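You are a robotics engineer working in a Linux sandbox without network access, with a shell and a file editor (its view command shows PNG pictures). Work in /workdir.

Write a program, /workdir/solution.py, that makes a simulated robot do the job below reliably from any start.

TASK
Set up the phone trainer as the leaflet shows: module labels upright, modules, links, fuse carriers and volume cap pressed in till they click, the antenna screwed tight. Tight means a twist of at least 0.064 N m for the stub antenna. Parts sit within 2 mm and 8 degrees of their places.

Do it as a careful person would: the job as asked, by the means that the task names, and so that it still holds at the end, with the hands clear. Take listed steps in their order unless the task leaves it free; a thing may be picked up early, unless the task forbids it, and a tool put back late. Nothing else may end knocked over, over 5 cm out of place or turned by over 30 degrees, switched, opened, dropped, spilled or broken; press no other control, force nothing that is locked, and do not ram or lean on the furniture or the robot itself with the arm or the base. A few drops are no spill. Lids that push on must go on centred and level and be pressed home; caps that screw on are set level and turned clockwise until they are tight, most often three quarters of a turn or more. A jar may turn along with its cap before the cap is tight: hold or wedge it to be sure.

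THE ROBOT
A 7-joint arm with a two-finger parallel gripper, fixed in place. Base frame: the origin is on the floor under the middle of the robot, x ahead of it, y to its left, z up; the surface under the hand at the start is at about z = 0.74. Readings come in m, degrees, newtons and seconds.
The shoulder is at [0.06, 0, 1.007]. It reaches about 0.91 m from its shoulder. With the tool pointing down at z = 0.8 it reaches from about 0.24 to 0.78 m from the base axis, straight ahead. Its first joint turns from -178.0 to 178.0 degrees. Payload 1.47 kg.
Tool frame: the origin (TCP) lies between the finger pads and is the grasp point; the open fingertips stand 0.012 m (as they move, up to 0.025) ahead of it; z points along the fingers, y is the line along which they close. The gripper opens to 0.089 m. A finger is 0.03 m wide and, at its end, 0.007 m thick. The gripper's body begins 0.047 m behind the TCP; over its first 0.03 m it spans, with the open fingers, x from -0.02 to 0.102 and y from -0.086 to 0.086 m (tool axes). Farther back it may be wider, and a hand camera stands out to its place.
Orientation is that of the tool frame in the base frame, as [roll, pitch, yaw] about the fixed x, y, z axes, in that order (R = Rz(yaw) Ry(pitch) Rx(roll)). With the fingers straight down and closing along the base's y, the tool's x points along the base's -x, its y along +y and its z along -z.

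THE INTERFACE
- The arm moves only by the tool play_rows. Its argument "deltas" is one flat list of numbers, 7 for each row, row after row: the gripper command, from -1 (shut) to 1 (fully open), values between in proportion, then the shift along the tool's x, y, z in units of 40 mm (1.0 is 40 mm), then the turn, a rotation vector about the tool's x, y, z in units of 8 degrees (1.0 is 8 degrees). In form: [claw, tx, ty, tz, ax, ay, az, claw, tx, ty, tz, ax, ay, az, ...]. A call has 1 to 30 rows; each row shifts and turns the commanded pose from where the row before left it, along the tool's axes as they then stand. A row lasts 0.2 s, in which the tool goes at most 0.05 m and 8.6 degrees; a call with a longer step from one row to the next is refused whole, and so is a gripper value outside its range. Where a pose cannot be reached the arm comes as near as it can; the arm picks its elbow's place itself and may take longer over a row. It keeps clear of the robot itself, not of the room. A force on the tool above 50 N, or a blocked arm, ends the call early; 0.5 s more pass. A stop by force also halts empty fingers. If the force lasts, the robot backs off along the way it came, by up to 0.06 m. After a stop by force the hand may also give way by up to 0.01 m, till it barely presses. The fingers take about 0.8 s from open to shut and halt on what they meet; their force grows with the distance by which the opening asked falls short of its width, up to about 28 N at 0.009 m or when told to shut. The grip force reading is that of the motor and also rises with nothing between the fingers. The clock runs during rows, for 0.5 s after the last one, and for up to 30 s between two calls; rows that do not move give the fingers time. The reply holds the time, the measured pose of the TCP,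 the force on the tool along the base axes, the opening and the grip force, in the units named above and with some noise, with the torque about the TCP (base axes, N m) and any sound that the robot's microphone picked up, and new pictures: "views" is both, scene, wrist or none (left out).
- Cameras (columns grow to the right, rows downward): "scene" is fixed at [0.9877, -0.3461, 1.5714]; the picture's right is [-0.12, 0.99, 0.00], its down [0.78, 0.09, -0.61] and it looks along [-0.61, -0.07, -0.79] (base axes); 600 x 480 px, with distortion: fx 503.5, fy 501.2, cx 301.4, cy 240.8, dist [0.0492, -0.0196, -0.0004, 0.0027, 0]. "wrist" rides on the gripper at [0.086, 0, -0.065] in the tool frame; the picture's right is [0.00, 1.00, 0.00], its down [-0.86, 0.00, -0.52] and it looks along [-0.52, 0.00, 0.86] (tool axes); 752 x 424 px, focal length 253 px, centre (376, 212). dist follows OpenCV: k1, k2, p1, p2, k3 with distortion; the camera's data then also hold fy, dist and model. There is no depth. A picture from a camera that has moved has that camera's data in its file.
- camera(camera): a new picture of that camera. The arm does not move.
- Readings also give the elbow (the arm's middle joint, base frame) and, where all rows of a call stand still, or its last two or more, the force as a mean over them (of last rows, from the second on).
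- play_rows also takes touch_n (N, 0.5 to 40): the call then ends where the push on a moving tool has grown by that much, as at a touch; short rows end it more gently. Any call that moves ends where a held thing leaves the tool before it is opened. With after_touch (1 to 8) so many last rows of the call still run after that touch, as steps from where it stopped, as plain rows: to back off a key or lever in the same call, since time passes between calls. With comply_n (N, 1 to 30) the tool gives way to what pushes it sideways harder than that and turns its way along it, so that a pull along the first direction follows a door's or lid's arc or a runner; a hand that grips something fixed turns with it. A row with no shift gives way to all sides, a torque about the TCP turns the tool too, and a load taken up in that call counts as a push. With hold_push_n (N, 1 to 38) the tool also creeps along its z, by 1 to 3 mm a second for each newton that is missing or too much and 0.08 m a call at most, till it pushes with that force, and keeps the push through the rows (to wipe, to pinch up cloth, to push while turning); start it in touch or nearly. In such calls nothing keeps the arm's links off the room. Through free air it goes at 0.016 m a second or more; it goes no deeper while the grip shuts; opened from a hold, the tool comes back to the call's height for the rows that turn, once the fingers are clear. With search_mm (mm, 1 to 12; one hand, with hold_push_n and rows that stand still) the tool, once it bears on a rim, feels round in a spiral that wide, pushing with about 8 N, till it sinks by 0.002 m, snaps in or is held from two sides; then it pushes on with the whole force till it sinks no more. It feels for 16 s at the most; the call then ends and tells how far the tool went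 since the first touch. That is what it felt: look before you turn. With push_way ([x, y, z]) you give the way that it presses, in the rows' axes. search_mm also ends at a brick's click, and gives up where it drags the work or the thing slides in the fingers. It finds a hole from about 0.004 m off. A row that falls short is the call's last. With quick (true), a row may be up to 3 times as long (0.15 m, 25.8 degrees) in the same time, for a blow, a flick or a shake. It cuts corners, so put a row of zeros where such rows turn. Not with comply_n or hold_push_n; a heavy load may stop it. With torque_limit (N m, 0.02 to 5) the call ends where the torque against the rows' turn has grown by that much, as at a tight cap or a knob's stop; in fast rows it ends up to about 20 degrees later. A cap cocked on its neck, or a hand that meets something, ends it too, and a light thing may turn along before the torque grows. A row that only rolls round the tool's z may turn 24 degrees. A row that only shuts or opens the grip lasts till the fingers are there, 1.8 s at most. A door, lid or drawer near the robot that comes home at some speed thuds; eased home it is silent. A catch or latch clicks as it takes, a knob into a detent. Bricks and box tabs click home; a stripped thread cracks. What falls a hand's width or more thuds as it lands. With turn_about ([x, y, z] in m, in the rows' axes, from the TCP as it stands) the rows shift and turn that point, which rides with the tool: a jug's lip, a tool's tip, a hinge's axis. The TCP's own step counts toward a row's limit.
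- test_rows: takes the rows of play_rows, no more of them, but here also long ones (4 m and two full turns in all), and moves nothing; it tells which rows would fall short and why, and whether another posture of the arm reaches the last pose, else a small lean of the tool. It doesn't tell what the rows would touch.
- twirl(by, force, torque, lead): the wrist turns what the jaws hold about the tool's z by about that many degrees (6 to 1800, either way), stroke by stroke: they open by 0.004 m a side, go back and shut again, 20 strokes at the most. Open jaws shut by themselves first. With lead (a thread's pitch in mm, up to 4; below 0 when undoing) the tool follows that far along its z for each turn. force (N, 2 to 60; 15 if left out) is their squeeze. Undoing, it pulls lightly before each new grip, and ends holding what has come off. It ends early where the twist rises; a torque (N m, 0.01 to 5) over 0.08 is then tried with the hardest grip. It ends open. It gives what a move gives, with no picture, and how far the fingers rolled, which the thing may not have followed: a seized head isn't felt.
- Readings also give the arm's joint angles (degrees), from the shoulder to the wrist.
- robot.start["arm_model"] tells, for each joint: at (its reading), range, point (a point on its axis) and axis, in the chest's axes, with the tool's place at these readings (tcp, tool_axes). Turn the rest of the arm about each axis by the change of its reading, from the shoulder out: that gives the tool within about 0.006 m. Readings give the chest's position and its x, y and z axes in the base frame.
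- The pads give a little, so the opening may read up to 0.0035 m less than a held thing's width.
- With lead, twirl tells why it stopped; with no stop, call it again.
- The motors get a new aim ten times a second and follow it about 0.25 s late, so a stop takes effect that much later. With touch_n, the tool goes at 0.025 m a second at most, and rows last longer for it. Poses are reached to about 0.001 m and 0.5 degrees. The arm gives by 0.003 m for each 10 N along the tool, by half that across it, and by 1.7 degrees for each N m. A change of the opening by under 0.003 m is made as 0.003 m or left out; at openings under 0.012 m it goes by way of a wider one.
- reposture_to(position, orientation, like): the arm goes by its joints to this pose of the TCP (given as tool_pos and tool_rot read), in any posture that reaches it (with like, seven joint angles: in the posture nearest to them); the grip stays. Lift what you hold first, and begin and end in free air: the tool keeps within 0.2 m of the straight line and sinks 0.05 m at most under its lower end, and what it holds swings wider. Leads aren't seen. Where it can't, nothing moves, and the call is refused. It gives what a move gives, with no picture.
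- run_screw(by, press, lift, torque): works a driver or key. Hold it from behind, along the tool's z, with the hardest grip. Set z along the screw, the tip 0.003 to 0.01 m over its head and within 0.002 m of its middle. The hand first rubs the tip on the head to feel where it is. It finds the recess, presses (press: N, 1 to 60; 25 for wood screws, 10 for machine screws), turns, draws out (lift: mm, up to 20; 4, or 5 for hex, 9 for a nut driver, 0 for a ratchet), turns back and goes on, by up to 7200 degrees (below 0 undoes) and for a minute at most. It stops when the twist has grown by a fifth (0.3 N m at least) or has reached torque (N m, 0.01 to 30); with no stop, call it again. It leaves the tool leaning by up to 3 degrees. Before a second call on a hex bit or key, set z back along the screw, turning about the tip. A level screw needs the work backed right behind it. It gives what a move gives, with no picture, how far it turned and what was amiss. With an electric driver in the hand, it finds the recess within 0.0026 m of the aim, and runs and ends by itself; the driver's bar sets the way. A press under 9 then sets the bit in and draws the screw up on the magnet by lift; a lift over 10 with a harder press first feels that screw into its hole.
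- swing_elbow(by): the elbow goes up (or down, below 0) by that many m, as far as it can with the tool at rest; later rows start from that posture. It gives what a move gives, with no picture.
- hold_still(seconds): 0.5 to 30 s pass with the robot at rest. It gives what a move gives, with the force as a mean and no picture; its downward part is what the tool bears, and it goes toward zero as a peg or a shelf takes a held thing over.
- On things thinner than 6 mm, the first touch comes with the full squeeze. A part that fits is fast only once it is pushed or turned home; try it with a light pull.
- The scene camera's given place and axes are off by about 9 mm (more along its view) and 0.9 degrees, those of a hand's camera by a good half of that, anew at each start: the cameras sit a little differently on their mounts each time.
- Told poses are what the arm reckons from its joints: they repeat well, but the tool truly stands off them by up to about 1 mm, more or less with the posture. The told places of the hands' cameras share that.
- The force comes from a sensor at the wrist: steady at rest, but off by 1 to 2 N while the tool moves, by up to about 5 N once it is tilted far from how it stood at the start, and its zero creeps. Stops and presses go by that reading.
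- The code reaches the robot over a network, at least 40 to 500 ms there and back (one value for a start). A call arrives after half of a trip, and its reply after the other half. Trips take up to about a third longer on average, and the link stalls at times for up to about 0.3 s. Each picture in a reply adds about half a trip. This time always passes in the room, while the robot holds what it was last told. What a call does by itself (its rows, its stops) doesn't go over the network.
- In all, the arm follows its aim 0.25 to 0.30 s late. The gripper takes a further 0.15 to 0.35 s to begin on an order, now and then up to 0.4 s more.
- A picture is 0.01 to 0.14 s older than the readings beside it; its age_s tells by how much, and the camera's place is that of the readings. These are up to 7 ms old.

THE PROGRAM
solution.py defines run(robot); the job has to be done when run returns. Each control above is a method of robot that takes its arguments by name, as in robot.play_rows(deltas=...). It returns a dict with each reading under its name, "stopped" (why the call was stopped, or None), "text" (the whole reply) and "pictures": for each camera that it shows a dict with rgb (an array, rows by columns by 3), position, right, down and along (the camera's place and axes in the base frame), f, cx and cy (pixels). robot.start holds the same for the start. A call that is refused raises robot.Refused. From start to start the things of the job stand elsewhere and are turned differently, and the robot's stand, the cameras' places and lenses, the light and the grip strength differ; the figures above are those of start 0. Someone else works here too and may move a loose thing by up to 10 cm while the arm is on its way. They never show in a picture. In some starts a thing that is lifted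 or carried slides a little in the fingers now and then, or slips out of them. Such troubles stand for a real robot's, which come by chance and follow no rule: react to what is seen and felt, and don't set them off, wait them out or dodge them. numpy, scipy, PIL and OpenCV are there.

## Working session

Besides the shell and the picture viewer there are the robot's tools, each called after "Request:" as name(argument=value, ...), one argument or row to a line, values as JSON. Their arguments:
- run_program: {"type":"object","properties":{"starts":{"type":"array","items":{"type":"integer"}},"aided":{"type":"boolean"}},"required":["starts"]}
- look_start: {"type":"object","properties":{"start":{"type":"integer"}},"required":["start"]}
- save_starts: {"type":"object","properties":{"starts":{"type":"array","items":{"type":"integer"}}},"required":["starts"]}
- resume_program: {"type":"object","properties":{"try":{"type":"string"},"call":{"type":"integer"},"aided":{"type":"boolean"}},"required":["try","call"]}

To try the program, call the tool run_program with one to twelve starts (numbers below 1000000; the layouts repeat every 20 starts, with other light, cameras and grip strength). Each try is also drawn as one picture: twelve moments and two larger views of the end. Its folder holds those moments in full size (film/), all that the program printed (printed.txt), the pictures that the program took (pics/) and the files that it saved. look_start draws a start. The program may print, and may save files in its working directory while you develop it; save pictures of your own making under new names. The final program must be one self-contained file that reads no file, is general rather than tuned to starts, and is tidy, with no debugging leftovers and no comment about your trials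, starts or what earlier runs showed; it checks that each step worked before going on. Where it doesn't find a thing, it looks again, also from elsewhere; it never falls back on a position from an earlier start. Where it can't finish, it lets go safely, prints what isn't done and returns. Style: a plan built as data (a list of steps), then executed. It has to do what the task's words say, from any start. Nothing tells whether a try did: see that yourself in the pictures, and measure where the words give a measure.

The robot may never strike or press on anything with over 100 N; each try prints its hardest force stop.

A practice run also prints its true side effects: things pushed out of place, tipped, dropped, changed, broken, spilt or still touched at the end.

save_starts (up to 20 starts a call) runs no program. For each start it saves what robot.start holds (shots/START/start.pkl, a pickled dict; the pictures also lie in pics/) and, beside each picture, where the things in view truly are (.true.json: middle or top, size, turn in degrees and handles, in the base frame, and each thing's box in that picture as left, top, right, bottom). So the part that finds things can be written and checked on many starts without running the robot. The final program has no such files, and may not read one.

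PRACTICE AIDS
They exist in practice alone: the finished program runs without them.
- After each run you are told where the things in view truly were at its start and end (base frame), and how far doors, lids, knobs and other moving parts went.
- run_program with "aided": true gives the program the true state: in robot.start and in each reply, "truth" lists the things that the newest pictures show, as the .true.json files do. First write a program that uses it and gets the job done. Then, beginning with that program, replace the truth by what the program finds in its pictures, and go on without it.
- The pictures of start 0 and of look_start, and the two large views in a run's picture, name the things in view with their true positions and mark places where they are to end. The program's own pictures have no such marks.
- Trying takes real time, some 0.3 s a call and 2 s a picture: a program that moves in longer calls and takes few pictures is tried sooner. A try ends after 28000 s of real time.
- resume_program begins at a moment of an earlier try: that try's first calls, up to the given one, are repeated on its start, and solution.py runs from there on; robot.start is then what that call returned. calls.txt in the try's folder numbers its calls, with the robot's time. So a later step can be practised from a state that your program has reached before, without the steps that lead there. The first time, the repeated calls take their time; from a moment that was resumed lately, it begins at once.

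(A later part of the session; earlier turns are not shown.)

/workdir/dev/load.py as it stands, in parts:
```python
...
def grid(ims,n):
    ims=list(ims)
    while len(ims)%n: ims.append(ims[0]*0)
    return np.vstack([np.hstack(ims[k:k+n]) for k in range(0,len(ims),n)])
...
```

```bash
cd /workdir; cat src/c_vision.py; cat dev/load.py; cat dev/t1.py
```

```text
# ---------------------------------------------------------------- pictures

class View:
    """A picture with its camera's pose; mount corrects the pose as told."""

    def __init__(self, picture, mount=np.eye(4)):
        axes = np.c_[picture["right"], picture["down"], picture["along"]]
        self.told = pose_of(Rotation.from_matrix(axes).as_matrix(), picture["position"])
        self.pose = self.told @ mount
        self.focal = np.array([picture["f"], picture.get("fy", picture["f"])])
        self.centre = np.array([picture["cx"], picture["cy"]]) - 0.5
        rgb = np.ascontiguousarray(picture["rgb"])
        if picture.get("dist") is not None:
            matrix = np.diag([*self.focal, 1.0])
            matrix[:2, 2] = self.centre
            rgb = cv2.undistort(rgb, matrix, np.asarray(picture["dist"], float))
        self.rgb = cv2.GaussianBlur(rgb.astype(np.float32), (0, 0), 0.6)
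        self.blockers = []

    @property
    def eye(self):
        return self.pose[:3, 3]

    def project(self, points, pose=None):
        local = apply(inverse(self.pose if pose is None else pose), points)
        return self.centre + self.focal * local[..., :2] / np.maximum(local[..., 2:], 1e-3)

    def on_plane(self, pixels, z):
        """Where the rays through pixels meet a level plane."""
        flat = (np.asarray(pixels, float) - self.centre) / self.focal
        rays = np.concatenate([flat, np.ones_like(flat[..., :1])], -1) @ self.pose[:3, :3].T
        return self.eye + rays * (z - self.eye[2]) / np.minimum(rays[..., 2:], -1e-3)

    def holds(self, pixels, border=2):
        size = np.array(self.rgb.shape[1::-1])
        return np.all((pixels >= border) & (pixels <= size - 1 - border), -1)

    def sees(self, points):
        """Whether points lie in the picture and behind none of the known things."""
        seen = self.holds(self.project(points))
        for hull, pose in self.blockers:
            local = inverse(pose)
            seen &= ~hull.hides(apply(local, points), apply(local, self.eye))
        return seen

    def colours(self, pixels):
        pixels = np.asarray(pixels, np.float32)
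        grid = pixels if pixels.ndim == 3 else pixels[None]
        values = cv2.remap(self.rgb, grid[..., 0], grid[..., 1], cv2.INTER_LINEAR,
                           borderMode=cv2.BORDER_REPLICATE)
        return values if pixels.ndim == 3 else values[0]

    def plan_view(self, frame, xs, ys):
        """The picture laid onto a frame's plane, and where it has content."""
        pixels = self.project(apply(frame, np.dstack([*np.meshgrid(xs, ys), np.zeros((len(ys), len(xs)))])))
        return self.colours(pixels), self.holds(pixels)


def peak_offset(before, at, after):
    return 0.5 * (before - after) / np.minimum(before - 2 * at + after, -1e-9)


def match_edges(view, shape, pose, reach):
    """Looks across each of a shape's edges for the picture's edge.

    Gives the edge points in the shape's frame, the edges' normals in the
    picture, how far along them the picture's edges lie, and their weights.
    """
    points, tangents, signs = shape.edges(apply(inverse(pose), view.eye))
    seen = view.sees(apply(pose, points))
    points, tangents, signs = points[seen], tangents[seen], signs[seen]
    if not len(points):
        return points, np.zeros((0, 2)), np.zeros(0), np.zeros(0)
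    pixels = view.project(apply(pose, points))
    along = unit(view.project(apply(pose, points + 0.0005 * tangents)) - pixels)
    normals = np.c_[along[:, 1], -along[:, 0]]
    steps = np.arange(-reach - 1.5, reach + 1.6, 0.5)
    across = pixels[:, None] + steps[:, None] * normals[:, None]
    profile = sum(view.colours(across + side * along[:, None]) for side in (-1, 0, 1)) / 3
    change = (profile[:, 4:] - profile[:, :-4]) / (profile[:, 4:] + profile[:, :-4] + 80).mean(2, keepdims=True)
    strength = np.where(signs[:, None] == 0, np.sqrt((change ** 2).mean(2)), signs[:, None] * change.mean(2))
    steps = steps[3:-3]
    inner = strength[:, 1:-1]
    peaks = (inner >= strength[:, :-2]) & (inner > strength[:, 2:])
    merit = peaks * np.sqrt(np.maximum(inner, 0)) * np.exp(-0.5 * (steps / reach) ** 2)
    best, rows = merit.argmax(1), np.arange(len(points))
    around = [strength[rows, best + k] for k in range(3)]
    offsets = steps[best] + 0.5 * np.clip(peak_offset(*around), -1, 1)
    weights = np.clip((around[1] - 0.012) / 0.05, 0, 1) * peaks[rows, best]
    return points, normals, offsets, weights


def fit_shape(view, shape, pose, spread, reaches=(5, 3, 2, 1.5, 1.5), frame=None, anchors=None):
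    """Moves a shape's pose till its edges lie on the picture's.

    spread tells how far it may be off: three shifts and three turns (degrees)
    along the axes of frame. anchors are points of the shape with the pixels at
    which they were seen. Gives the pose and the share of its edges that fit.
    """
    pivot = pose_of((pose if frame is None else frame)[:3, :3], pose[:3, 3])
    rest = inverse(pivot) @ pose
    scale = np.r_[spread[:3], np.radians(spread[3:])]
    state, support = np.zeros(6), 0.0

    def placed(values):
        return pivot @ motion(values * scale) @ rest

    for reach in reaches:
        points, normals, offsets, weights = match_edges(view, shape, placed(state), reach)
        if len(points) < 6:
            return pose, 0.0
        targets = view.project(apply(placed(state), points)) + offsets[:, None] * normals
        if anchors is not None and len(anchors[0]):
            points = np.vstack([points, np.repeat(anchors[0], 2, 0)])
            targets = np.vstack([targets, np.repeat(anchors[1], 2, 0)])
            normals = np.vstack([normals, np.tile(np.eye(2), (len(anchors[0]), 1))])
            weights = np.r_[weights, np.full(2 * len(anchors[0]), 8.0)]

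        def misses(values):
            return np.sum((view.project(apply(placed(values), points)) - targets) * normals, 1)

        miss = misses(state)
        slopes = np.stack([(misses(state + 0.01 * step) - miss) / 0.01 for step in np.eye(6)], 1)
        change = np.zeros(6)
        for width in (0.6 * reach, 0.35 * reach, 0.3 * reach):
            trust = weights / (1 + ((miss + slopes @ change) / width) ** 2) ** 2
            change = np.linalg.solve(slopes.T @ (trust[:, None] * slopes) + np.eye(6),
                                     -slopes.T @ (trust * miss) - state)
        state += change
        left = (miss + slopes @ change)[:len(offsets)]
        support = np.mean(np.minimum(2 * weights[:len(offsets)], 1) * (np.abs(left) < 0.8))
    return placed(state), support


# ---------------------------------------------------------------- the panel

def rough_panel(view, z, around, span):
    """The panel's likeliest pose in a picture, but for a half turn, and its merit."""
    cell = 0.004
    steps = np.arange(-span - 0.22, span + 0.22, cell)
    rgb, inside = view.plan_view(shift(*around[:2], z), steps, steps)
    pale = rgb.min(2)
    pale[~inside] = np.median(pale[inside]) if inside.any() else 0
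    x, y = np.meshgrid(*[np.arange(-54, 55) * cell] * 2)
    best = (0.0, None)
    for yaw in range(0, 180, 3):
        c, s = np.cos(np.radians(yaw)), np.sin(np.radians(yaw))
        beyond = np.maximum(np.abs(c * x + s * y) - PANEL_FACE[0] / 2, np.abs(c * y - s * x) - PANEL_FACE[1] / 2)
        face, rim = (beyond < 0) & (beyond > -0.016), (beyond > 0) & (beyond < 0.010)
        kernel = (face / face.sum() - rim / rim.sum()).astype(np.float32)
        merit = cv2.matchTemplate(np.log(pale + 40), kernel, cv2.TM_CCORR)
        merit *= (pale[54:-54, 54:-54] > 0)
        row, column = np.unravel_index(merit.argmax(), merit.shape)
        if merit[row, column] > best[0]:
            best = merit[row, column], level((around[0] + steps[column + 54], around[1] + steps[row + 54], z), yaw)
    return best[1], best[0]


def find_sockets(view, panel, reach):
    """The free sockets that show near their places: their points and pixels."""
    cell, half = 0.0004, 15
    slack = int(reach / cell)
    radius = np.hypot(*np.meshgrid(*[np.arange(-half, half + 1) * cell] * 2))
    pattern = cv2.GaussianBlur(np.digitize(radius, (0.0024, 0.0043)).astype(np.float32) ** 0.75, (0, 0), 1.2)
    steps = np.arange(-half - slack, half + slack + 1) * cell
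    points, pixels = [], []
    for socket in SOCKETS[view.sees(apply(panel, SOCKETS))]:
        rgb, inside = view.plan_view(panel @ shift(*socket), steps, steps)
        if not inside.all():
            continue
        merit = cv2.matchTemplate(rgb.mean(2), pattern, cv2.TM_CCOEFF_NORMED)
        row, column = np.unravel_index(merit.argmax(), merit.shape)
        if merit[row, column] > 0.87 and 0 < row < 2 * slack and 0 < column < 2 * slack:
            dx = column - slack + peak_offset(*merit[row, column - 1:column + 2])
            dy = row - slack + peak_offset(*merit[row - 1:row + 2, column])
            points.append(socket)
            pixels.append(view.project(apply(panel, socket + (dx * cell, dy * cell, 0))))
    return np.reshape(points, (-1, 3)), np.reshape(pixels, (-1, 2))


def calibrate(views, sightings, panel):
    """The hand camera's true place on its mount and the panel's pose, from sockets seen in several views."""
    def unpack(values):
        return motion(values[:6]), level(panel[:3, 3] + values[6:9], yaw_of(panel) + np.degrees(values[9]))

    def misses(values):
        mount, place = unpack(values)
        slack = values[10:].reshape(-1, 6)
        seen = [view.project(apply(place, points), view.told @ mount @ motion(off)) - pixels
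                for view, (points, pixels), off in zip(views, sightings, slack)]
        return np.r_[np.vstack(seen).ravel() / 0.15, values[:3] / 0.005,
                     (slack / np.repeat([0.0003, 0.001], 3)).ravel()]

    result = least_squares(misses, np.zeros(10 + 6 * len(views)), loss="soft_l1", x_scale=0.001)
    return (*unpack(result.x), np.median(np.abs(result.fun)) * 0.15)
import pickle, json, time, glob, os, sys
for f in sorted(glob.glob('/workdir/src/[a-y]_*.py')): exec(compile(open(f).read(),f,'exec'))
np.set_printoptions(suppress=True,precision=2,linewidth=170)
def draw(view,items,zoom=4,half=70,centre=None):
    px0=view.project(apply(items[0][1],(0,0,.01))) if centre is None else np.array(centre)
    M=np.array([[zoom,0,-zoom*(px0[0]-half)],[0,zoom,-zoom*(px0[1]-half)]],float)
    im=cv2.warpAffine((255*(np.clip(view.rgb,0,255)/255)**.75)[:,:,::-1].astype('u1'),M,(int(2*half*zoom),)*2,flags=cv2.INTER_CUBIC)
    for shape,pose in items:
        pts,n,o,w=match_edges(view,shape,pose,1.5)
        for p,oo,ww in zip(view.project(apply(pose,pts)),o,w):
            q=M@np.r_[p,1]; cv2.circle(im,(int(round(q[0])),int(round(q[1]))),1,(0,255,0) if ww>.3 and abs(oo)<.8 else (255,0,255),-1)
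    return im
def grid(ims,n):
    ims=list(ims)
    while len(ims)%n: ims.append(ims[0]*0)
    return np.vstack([np.hstack(ims[k:k+n]) for k in range(0,len(ims),n)])
def tool_of(r): return pose_of(Rotation.from_euler('xyz',r['tool_rot'],degrees=True).as_matrix(),r['tool_pos'])
exec(open('dev/load.py').read())
for s in range(20):
    d=pickle.load(open(f'shots/{s}/start.pkl','rb')); t=json.load(open(f'shots/{s}/pics/000_scene.true.json'))['things'][0]
    v=View(d['pictures']['scene']); t0=time.time()
    p,m=rough_panel(v,.77,(.3,-.3),.6)
    print(s,(p[:2,3]-t['centre'][:2])*1e3,yaw_of(p)-t['yaw'],round(m,2),round(time.time()-t0,2))
S=pickle.load(open('runs/004_start3/shots.pkl','rb'))
vs=[View(S[k]['pictures']['wrist']) for k in ('c0','c1','c2','c3','c4','c5','c6')]
p,m=rough_panel(vs[0],.77,(.41,-.48),.06); print(p[:3,3],yaw_of(p),m)
p,su=fit_shape(vs[0],PANEL,p,(.01,.01,.01,1,1,3),(10,6,3,2)); print(p[:3,3]*1e3,yaw_of(p),su)
sight=[find_sockets(v,p,.006) for v in vs]; print([len(x[0]) for x in sight])
for sel in ([0,1,2,3,4,5,6],[0,1,2,3,5],[0,1,3,5],[0,1,2,4,6],[1,2,3,4,5]):
    t0=time.time(); mount,pp,e=calibrate([vs[k] for k in sel],[sight[k] for k in sel],p); print(sel,six_of(mount)*1e3,pp[:3,3]*1e3,yaw_of(pp),e,time.time()-t0)
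mount,pp,e=calibrate(vs,sight,p); pickle.dump((mount,pp),open('dev/cal3b.pkl','wb'))
for v in vs:
    v.pose=v.told@mount
    q,su=fit_shape(v,PANEL,pp,(.002,.002,.001,.1,.1,.3),(3,2,1.5),anchors=find_sockets(v,pp,.002))
    pts,n,o,w=match_edges(v,PANEL,q,2)
    X=apply(inverse(q),v.on_plane(v.project(apply(q,pts))+o[:,None]*n,q[2,3]))
    sel=[(pts[:,0]>.1649),(pts[:,0]<-.1649),(pts[:,1]>.1129),(pts[:,1]<-.1129)]
    print(six_of(inverse(pp)@q)*1e3,su,np.array([np.median(X[s&(w>.5),k//2])*1e3 if (s&(w>.5)).any() else 0 for k,s in enumerate(sel)]))
```

```bash
cd /workdir; cat dev/lib1.py; cat dev/kin.py; cat dev/kin2.py; cat solution.py | tail -80
```

```text
import numpy as np, cv2, pickle
from scipy.spatial.transform import Rotation as Rot
np.set_printoptions(suppress=True,precision=2,linewidth=160)
def rot_of(r): return Rot.from_euler('xyz', r['tool_rot'], degrees=True).as_matrix()
def down(yaw, tilt=0.0):
    return (Rot.from_euler('z', yaw, degrees=True)*Rot.from_euler('x',180,degrees=True)*Rot.from_euler('y',tilt,degrees=True)).as_matrix()
c=np.array([.41428,-.48388,0]); U=np.array([1,1,0])/2**.5; V=np.array([-1,1,0])/2**.5; Z=np.array([0,0,1.]); B=np.array([U,V,Z])
P=lambda u,v,z: c+u*U+v*V+z*Z
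class Arm:
    def __init__(s, robot):
        s.robot=robot; s.r=robot.start; s.claw=2*s.r['grip_width']/.089-1 if s.r['finger_force']<5 else -1; s.p,s.R=s.pose(); s.shots={}
    def pose(s): return np.array(s.r['tool_pos']), rot_of(s.r)
    def rows(s,p1,R1,step=0.04,turn=8.0):
        p0,R0=s.p,s.R
        rv=Rot.from_matrix(R0.T@R1).as_rotvec(degrees=True)
        n=max(1,int(np.ceil(max(np.linalg.norm(p1-p0)/step,np.linalg.norm(rv)/turn)-1e-6)))
        out=[];R=R0
        for i in range(n):
            out.append([s.claw,*(R.T@(p1-p0)/n/0.04),*(rv/n/8)])
            R=R@Rot.from_rotvec(rv/n,degrees=True).as_matrix()
        s.p,s.R=p1,R1
        return out
    def play(s,rows,**k):
        s.r=s.robot.play_rows(deltas=[float(x) for r in rows for x in r],**k)
        if s.r['stopped'] or 'hold_push_n' in k: s.p,s.R=s.pose()
        return s.r
    def say(s,tag=''):
        q,Q=s.pose()
        extra=[l for l in s.r['text'].split('\n') if not l.startswith(('clock','tool_','force','mean force','moment','grip_w','finger_f','joint','elbow','chest','stopped in row 1: the force on the tool changed'))]
        print(tag,'uvz',B@(q-c)*1000,'err',B@(q-s.p)*1000,'F',B@np.array(s.r.get('mean force',s.r['force'])),'M',B@np.array(s.r['moment']),'w',s.r['grip_width'],s.r['finger_force'],'t',s.r['clock'],'STOP' if s.r['stopped'] else '',*extra)
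    def go(s,p,R=None,snap=None,still=0,step=0.04,via=(),tag='',**k):
        if R is None: R=s.R
        rows=[]
        for w in via: rows+=s.rows(np.array(w,float),R,step)
        rows+=s.rows(np.array(p,float),R,step)+[[s.claw,0,0,0,0,0,0]]*still
        while len(rows)>30:
            s.play(rows[:30],views='none'); rows=rows[30:]
        s.play(rows,views='wrist' if snap else 'none',**k)
        if snap: s.shots[snap]=s.r
        s.say(tag or snap or '')
        return s.r
    def grip(s,w,snap=None):
        s.claw=2*w/.089-1; s.go(s.p,still=3,snap=snap,tag='grip')
    def rep(s,p,R,like):
        s.r=s.robot.reposture_to(position=[float(x) for x in p],orientation=[float(x) for x in Rot.from_matrix(R).as_euler('xyz',degrees=True)],like=like); s.p,s.R=s.pose(); s.say('rep')
    def save(s): pickle.dump(s.shots,open('shots.pkl','wb'))
import pickle, numpy as np
from scipy.spatial.transform import Rotation as Rot
from scipy.optimize import least_squares
import sys; sys.path.insert(0,'dev')
from lib0 import down
st=pickle.load(open('shots/3/start.pkl','rb')); M=st['arm_model']
at=np.array(M['at']); PT=np.array(M['point'])+[0,0,1.007]; AX=np.array(M['axis']); AX/=np.linalg.norm(AX,axis=1)[:,None]
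TCP=np.array(M['tcp'])+[0,0,1.007]; TA=np.array(M['tool_axes']).T
def fk(q):
    R=np.eye(3); t=np.zeros(3); pts=[];axs=[]
    for i in range(7):
        pts.append(R@PT[i]+t); axs.append(R@AX[i])
        Q=Rot.from_rotvec(AX[i]*np.radians(q[i]-at[i])).as_matrix()
        t=t+R@(PT[i]-Q@PT[i]); R=R@Q
    return R@TCP+t, R@TA, np.array(pts), np.array(axs)
c=np.array([.414,-.484,0]); U=np.array([1,1,0])/2**.5; V=np.array([-1,1,0])/2**.5; Z=np.array([0,0,1.])
P=lambda u,v,z: c+u*U+v*V+z*Z
def segd(a,b,p,q):
    A=a+np.linspace(0,1,60)[:,None]*(b-a); B=p+np.linspace(0,1,100)[:,None]*(q-p)
    return np.linalg.norm(A[:,None]-B,axis=2).min()
E0,E1=P(-.2,.30,1.03),P(.205,.30,1.03)
def clear(q):
    p,R,pts,axs=fk(q)
    k=pts[4]-axs[4]*0.3425
    return [round(segd(a,b,E0,E1),3) for a,b in [(pts[1],pts[2]),(pts[2],pts[3]),(pts[3]-.03*axs[3],pts[3]+.03*axs[3]),(pts[3],pts[4]),(k,pts[4])]]
def ik(p,R,q0=None):
    az=np.degrees(np.arctan2(p[1],p[0]-.06))
    yaw=np.degrees(np.arctan2(-R[0,1],R[1,1]))+180
    if q0 is None: q0=np.array([az,40,0,90,0,50,(az-yaw+180)%360-180])
    def f(q):
        a,A,pts,_=fk(q)
        return np.r_[(a-p)*100,Rot.from_matrix(R.T@A).as_rotvec()*30,q[2]*0.002]
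    r=least_squares(f,q0); return r.x,np.linalg.norm(r.fun[:6])
if __name__=='__main__':
    print('blocked',clear([-90.4, 68.8, 46.8, 35.7, -43.2, 85.1, -19.6]))
    print('free',clear([-56.4, 60.9, 50.5, 63.4, -44.9, 73.7, 34.3]))
    for name,(u,v,z),opts in [('red',(-.336,-.07,.785),[(-45,t) for t in(20,25,30,35,40)]),('white',(-.4,.01,.785),[(-45,t) for t in(20,30,40)]+[(-135,30)]),('yellow',(-.272,-.07,.785),[(-45,t) for t in(20,30,40)]),('green',(-.4,.09,.785),[(-45,t) for t in(0,20,30)]),
        ('fuse1',(-.125,-.07,.80),[(45,0),(45,-15),(45,-30),(-45,15),(-45,30)]),('key',(-.075,-.07,.8),[(45,0),(45,-15)]),('boot',(.075,-.07,.8),[(45,0)]),('link',(.276,-.07,.785),[(45,0),(45,15)]),('rlink',(.216,-.07,.785),[(45,0),(45,15)]),('cap',(.336,-.07,.77),[(45,0),(-45,20)]),('l2',(-.084,0,.8),[(45,0)])]:
        for yaw,t in opts:
            q,e=ik(P(u,v,z),down(yaw,t)); print(name,yaw,t,np.round(q),round(e,3),np.round(fk(q)[2][3],3),clear(q))
import sys; sys.path.insert(0,'dev')
from kin import *
lo=P(0,.145,.745); up=P(0,.301,1.029)-lo; H=np.linalg.norm(up); up/=H; nrm=np.cross(U,up)
def dleaf(X):
    d=X-lo; a=d@U; b=d@up; n=d@nrm
    return np.sqrt(np.maximum(np.abs(a-.003)-.203,0)**2+np.maximum(np.maximum(b-H,-b),0)**2+n**2)
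def caps(q):
    p,R,pts,axs=fk(q)
    w=pts[4]; e=pts[3]; m=w-axs[4]*.17
    return {'upper':(pts[1],pts[2]-axs[2]*.06,.048),'elbow':(e-.045*axs[3],e+.045*axs[3],.045),'l4':(e,m,.042),'l4a':(e+.045*axs[3],m,.042),'l4b':(e-.045*axs[3],m,.042),'l5':(m,w,.04),'l5a':(m,w+.05*axs[5],.04),'l5b':(m,w-.05*axs[5],.04),'l6':(w,pts[6]+R[:,2]*-.07,.04),'hand':(pts[6]-R[:,2]*.1,p-R[:,2]*.09,.045)}
def clr(q):
    return {k:dleaf(a+np.linspace(0,1,25)[:,None]*(b-a)).min()-r for k,(a,b,r) in caps(q).items()}
def ik3(p,R,j3,q0=None):
    az=np.degrees(np.arctan2(p[1],p[0]-.06))
    yaw=np.degrees(np.arctan2(-R[0,1],R[1,1]))+180
    if q0 is None: q0=np.array([az,50,0,70,0,50,(az-yaw+180)%360-180])
    def f(q):
        a,A,pts,_=fk(q)
        return np.r_[(a-p)*100,Rot.from_matrix(R.T@A).as_rotvec()*30,(q[2]-j3)*0.02]
    r=least_squares(f,q0); return r.x,np.linalg.norm(r.fun[:6])
if __name__=='__main__':
    fmt=lambda d:' '.join('%s %d'%(k,v*1000) for k,v in d.items())
    print('blocked',fmt(clr([-90.4, 68.8, 46.8, 35.7, -43.2, 85.1, -19.6])))
    print('free',fmt(clr([-56.4, 60.9, 50.5, 63.4, -44.9, 73.7, 34.3])))
    for name,(u,v),tl in [('red',(-.336,-.07),(20,30,40,50,60)),('white',(-.4,.01),(15,25,35)),('yellow',(-.272,-.07),(15,20,30,40)),('teal',(-.336,.01),(5,10,15,25)),('green',(-.4,.09),(0,10,20)),('orange',(-.272,.01),(0,10,20)),('row1',(.042,.06),(0,10,15,20)),('row1l',(-.126,.06),(0,10,15,20)),('row2',(-.042,0),(0,15,20,25,30))]:
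        for t in tl:
            best=None;q=None
            for j3 in (0,-15,-30,-45,-60,-75,-90,15,30,45,60,75,90):
                q,e=ik3(P(u,v,.787 if name[:3]!='row' else .80),down(-45,t),j3,None if j3 in(0,15) else q)
                if e>.01: continue
                d=clr(q); m=min(d.values())
                if best is None or m>best[0]: best=(m,q,d)
            if best: print(name,t,np.round(best[1]).astype(int),int(best[0]*1000),fmt(best[2]))
import numpy as np, cv2, pickle
from scipy.spatial.transform import Rotation as Rot
np.set_printoptions(suppress=True,precision=2,linewidth=160)
def rot_of(r): return Rot.from_euler('xyz', r['tool_rot'], degrees=True).as_matrix()
def down(yaw, tilt=0.0):
    return (Rot.from_euler('z', yaw, degrees=True)*Rot.from_euler('x',180,degrees=True)*Rot.from_euler('y',tilt,degrees=True)).as_matrix()
c=np.array([.41428,-.48388,0]); U=np.array([1,1,0])/2**.5; V=np.array([-1,1,0])/2**.5; Z=np.array([0,0,1.]); B=np.array([U,V,Z])
P=lambda u,v,z: c+u*U+v*V+z*Z
class Arm:
    def __init__(s, robot):
        s.robot=robot; s.r=robot.start; s.claw=2*s.r['grip_width']/.089-1 if s.r['finger_force']<5 else -1; s.p,s.R=s.pose(); s.shots={}
    def pose(s): return np.array(s.r['tool_pos']), rot_of(s.r)
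    def rows(s,p1,R1,step=0.04,turn=8.0):
        p0,R0=s.p,s.R
        rv=Rot.from_matrix(R0.T@R1).as_rotvec(degrees=True)
        n=max(1,int(np.ceil(max(np.linalg.norm(p1-p0)/step,np.linalg.norm(rv)/turn)-1e-6)))
        out=[];R=R0
        for i in range(n):
            out.append([s.claw,*(R.T@(p1-p0)/n/0.04),*(rv/n/8)])
            R=R@Rot.from_rotvec(rv/n,degrees=True).as_matrix()
        s.p,s.R=p1,R1
        return out
    def play(s,rows,**k):
        s.r=s.robot.play_rows(deltas=[float(x) for r in rows for x in r],**k)
        if s.r['stopped'] or 'hold_push_n' in k: s.p,s.R=s.pose()
        return s.r
    def say(s,tag=''):
        q,Q=s.pose()
        extra=[l for l in s.r['text'].split('\n') if not l.startswith(('clock','tool_','force','mean force','moment','grip_w','finger_f','joint','elbow','chest','stopped in row 1: the force on the tool changed'))]
        print(tag,'uvz',B@(q-c)*1000,'err',B@(q-s.p)*1000,'F',B@np.array(s.r.get('mean force',s.r['force'])),'M',B@np.array(s.r['moment']),'w',s.r['grip_width'],s.r['finger_force'],'t',s.r['clock'],'STOP' if s.r['stopped'] else '',*extra)
    def go(s,p,R=None,snap=None,still=0,step=0.04,via=(),tag='',**k):
        if R is None: R=s.R
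        rows=[]
        for w in via: rows+=s.rows(np.array(w,float),R,step)
        rows+=s.rows(np.array(p,float),R,step)+[[s.claw,0,0,0,0,0,0]]*still
        while len(rows)>30:
            s.play(rows[:30],views='none'); rows=rows[30:]
        s.play(rows,views='wrist' if snap else 'none',**k)
        if snap: s.shots[snap]=s.r
        s.say(tag or snap or '')
        return s.r
    def grip(s,w,snap=None):
        s.claw=2*w/.089-1; s.go(s.p,still=3,snap=snap,tag='grip')
    def rep(s,p,R,like):
        s.r=s.robot.reposture_to(position=[float(x) for x in p],orientation=[float(x) for x in Rot.from_matrix(R).as_euler('xyz',degrees=True)],like=like); s.p,s.R=s.pose(); s.say('rep')
    def save(s): pickle.dump(s.shots,open('shots.pkl','wb'))
def run(robot):
    a=Arm(robot)
    a.say('start')
    for k in range(3):
        a.r=robot.twirl(by=720,force=20,torque=0.1,lead=0.7); a.p,a.R=a.pose(); a.say('twirl'); print(a.r['tool_rot'],a.r['joint angles'])
        a.shots['tw%d'%k]=robot.camera(camera='wrist')
        if a.r['stopped'] or 'twist' in a.r['text']: break
    a.claw=2*.03/.089-1
    a.go(a.p,still=3)
    a.go(a.p*[1,1,0]+Z*.88)
    a.go(P(.13,0,.88),down(45),snap='view')
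    a.grip(0)
    for u,v,z in [(0,0,.83),(.130,-.064,.825)]:
        a.go(P(u,v,z),via=[P(u,v,.86),P(u,v,z+.003)],still=1,snap='above%g'%u)
        a.go(P(u,v,z-.02),touch_n=3,tag='touch')
        for k in range(14):
            a.go(a.p-Z*.003+V*.0013,still=2,tag='push')
            if a.r['force'][2]>42 or 'heard' in a.r['text']: break
        a.go(P(u,v,.86))
    a.go(P(.13,0,.86),down(45),snap='view2')
    a.save()
```

View /workdir/start0/pics/000_scene.png

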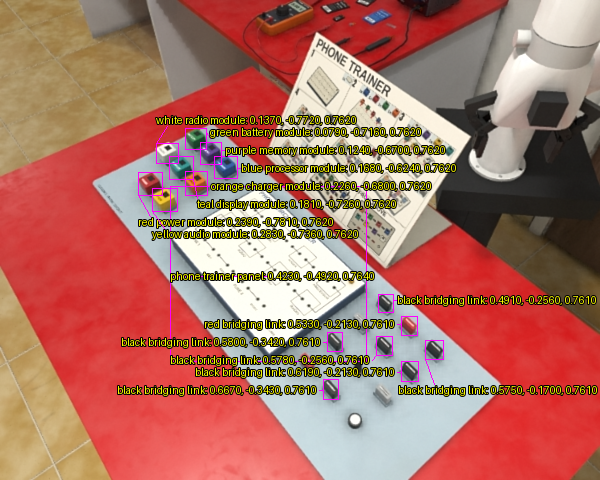

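```bash
cd /workdir; cat > dev/t2.py <<'E'
exec(open('dev/load.py').read())
S=pickle.load(open('runs/004_start3/shots.pkl','rb'))
print(S.keys())
ims=[S[k]['pictures']['wrist']['rgb'][:,:,::-1] for k in ('c0','c3','m0','m1','m2','m3','l0','l1')]
cv2.imwrite('dev/a.png',grid(ims,2))
ims=[pickle.load(open(f'shots/{s}/start.pkl','rb'))['pictures']['scene']['rgb'][:,:,::-1] for s in (1,5,7,8,2,3)]
cv2.imwrite('dev/b.png',grid(ims,3))
E
python dev/t2.py; cat shots/0/pics/000_scene.true.json | head -60; python -c "
import pickle
d=pickle.load(open('shots/0/start.pkl','rb'))
print(d.keys()); print(d['text']); print(d['arm_model']); print({k:{a:(b if a!='rgb' else b.shape) for a,b in v.items()} for k,v in d['pictures'].items()})"
```

```text
dict_keys(['c0', 'c1', 'c2', 'c3', 'c4', 'c5', 'c6', 'c7', 'g1', 'g0.5', 'g0', 'g-0.2', 'g-0.5', 'g-0.73', 'g-1', 'touch0.03', 'touch-0.035', 'm0', 'm1', 'm2', 'm3', 'l0', 'l1', 'l2', 'l3', 'l4'])
{"time_s": 0.0, "things": [{"name": "phone trainer panel", "centre": [0.423, -0.492, 0.764], "size": [0.336, 0.232, 0.041], "yaw": 46.0, "tilt": 0, "foot_top_z": [0.744, 0.785], "box": [170, 186, 366, 361]}, {"name": "orange charger module", "centre": [0.226, -0.68, 0.762], "size": [0.036, 0.036, 0.035], "yaw": 46.0, "tilt": 0, "foot_top_z": [0.745, 0.78], "box": [185, 171, 207, 195]}, {"name": "green battery module", "centre": [0.079, -0.716, 0.762], "size": [0.036, 0.036, 0.035], "yaw": 46.0, "tilt": 0, "foot_top_z": [0.745, 0.78], "box": [185, 128, 206, 149]}, {"name": "red power module", "centre": [0.239, -0.781, 0.762], "size": [0.036, 0.036, 0.035], "yaw": 46.0, "tilt": 0, "foot_top_z": [0.745, 0.78], "box": [138, 172, 162, 195]}, {"name": "blue processor module", "centre": [0.168, -0.624, 0.762], "size": [0.036, 0.036, 0.035], "yaw": 46.0,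 "tilt": 0, "foot_top_z": [0.745, 0.78], "box": [214, 156, 237, 178]}, {"name": "teal display module", "centre": [0.181, -0.726, 0.762], "size": [0.036, 0.036, 0.035], "yaw": 46.0, "tilt": 0, "foot_top_z": [0.745, 0.78], "box": [169, 156, 193, 179]}, {"name": "yellow audio module", "centre": [0.283, -0.736, 0.762], "size": [0.036, 0.036, 0.035], "yaw": 46.0, "tilt": 0, "foot_top_z": [0.745, 0.78], "box": [152, 188, 177, 211]}, {"name": "purple memory module", "centre": [0.124, -0.67, 0.762], "size": [0.036, 0.036, 0.035], "yaw": 46.0, "tilt": 0, "foot_top_z": [0.745, 0.78], "box": [200, 142, 221, 164]}, {"name": "white radio module", "centre": [0.137, -0.772, 0.762], "size": [0.036, 0.036, 0.035], "yaw": 46.0, "tilt": 0, "foot_top_z": [0.745, 0.78], "box": [156, 143, 178, 163]}, {"name": "black bridging link", "centre": [0.491, -0.256, 0.761], "size": [0.027, 0.012, 0.033], "yaw": 46.0, "tilt": 0, "foot_top_z": [0.745, 0.778], "box": [378, 294, 393, 312]}, {"name": "black bridging link", "centre": [0.575, -0.17, 0.761], "size": [0.027, 0.012, 0.033], "yaw": 46.0, "tilt": 0, "foot_top_z": [0.745, 0.778], "box": [425, 340, 443, 359]}, {"name": "black bridging link", "centre": [0.578, -0.256, 0.761], "size": [0.027, 0.012, 0.033], "yaw": 46.0, "tilt": 0, "foot_top_z": [0.745, 0.778], "box": [376, 336, 392, 355]}, {"name": "black bridging link", "centre": [0.619, -0.213, 0.761], "size": [0.027, 0.012, 0.033], "yaw": 46.0, "tilt": 0, "foot_top_z": [0.745, 0.778], "box": [401, 361, 418, 381]}, {"name": "black bridging link", "centre": [0.58, -0.342, 0.761], "size": [0.027, 0.012, 0.033], "yaw": 46.0, "tilt": 0, "foot_top_z": [0.745, 0.778], "box": [327, 332, 342, 351]}, {"name": "black bridging link", "centre": [0.667, -0.343, 0.761], "size": [0.027, 0.012, 0.033], "yaw": 46.0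, "tilt": 0, "foot_top_z": [0.745, 0.778], "box": [323, 379, 338, 399]}, {"name": "red bridging link", "centre": [0.533, -0.213, 0.761], "size": [0.027, 0.012, 0.033], "yaw": 46.0, "tilt": 0, "foot_top_z": [0.745, 0.778], "box": [401, 316, 417, 335]}]}dict_keys(['stopped', 'text', 'clock', 'tool_pos', 'tool_rot', 'force', 'moment', 'grip_width', 'finger_force', 'joint angles', 'elbow', 'chest position', 'chest axes', 'pictures', 'arm_model'])
clock: 0.0
tool_pos: [0.4051, -0.1127, 1.0827]
tool_rot: [180.0, 0.1, 179.9]
force: [0.0, 0.0, 0.0]
moment: [0.0, 0.0, 0.0]
grip_width: 0.0887
finger_force: 0.1
joint angles: [-97.2, -48.0, 50.6, 117.2, 35.5, 96.5, 126.6]
elbow: [0.125, 0.1889, 1.2282]
chest position: [-0.0, 0.0, 1.007]
chest axes: [[1.0, 0.0, 0.0], [0.0, 1.0, 0.0], [0.0, 0.0, 1.0]]
{'at': [-97.24, -48.03, 50.64, 117.21, 35.49, 96.46, 126.64], 'range': [[-175.0, 175.0], [-116.0, 118.0], [-175.0, 175.0], [-3.0, 181.0], [-175.0, 175.0], [-95.0, 178.0], [-175.0, 175.0]], 'point': [[0.06, 0.0, 0.0], [0.06, 0.0, 0.0], [0.0874, 0.2161, 0.1959], [0.1249, 0.1889, 0.2207], [0.3593, -0.052, 0.3224], [0.3593, -0.052, 0.3224], [0.4049, -0.1129, 0.2254]], 'axis': [[0.0, 0.0, 1.0], [0.992, -0.126, 0.0], [0.0937, 0.7375, 0.6688], [0.6943, 0.4331, -0.5749], [0.5918, -0.7981, 0.1134], [0.8031, 0.5958, 0.0024], [0.0024, 0.0008, -1.0]], 'slides': [False, False, False, False, False, False, False], 'tcp': [0.4052, -0.1128, 0.0756], 'tool_axes': [[-1.0, 0.0012, -0.0024], [0.0012, 1.0, 0.0008], [0.0024, 0.0008, -1.0]]}
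{'scene': {'position': array([ 0.9877, -0.3461,  1.5714]), 'right': array([-0.1155,  0.9933,  0.    ]), 'down': array([ 0.7837,  0.0911, -0.6144]), 'along': array([-0.6103, -0.071 , -0.789 ]), 'f': 503.5, 'cx': 301.4, 'cy': 240.8, 'fy': 501.2, 'dist': array([ 0.0492, -0.0196, -0.0004,  0.0027,  0.    ]), 'model': 'radial', 'age_s': 0.11, 'rgb': (480, 600, 3)}, 'wrist': {'position': array([ 0.3186, -0.1129,  1.1478]), 'right': array([8.e-04, 1.e+00, 2.e-04]), 'down': array([ 8.556e-01, -8.000e-04,  5.178e-01]), 'along': array([ 5.178e-01, -3.000e-04, -8.556e-01]), 'f': 253.1, 'cx': 376.0, 'cy': 212.0, 'age_s': 0.054, 'rgb': (424, 752, 3)}}
```

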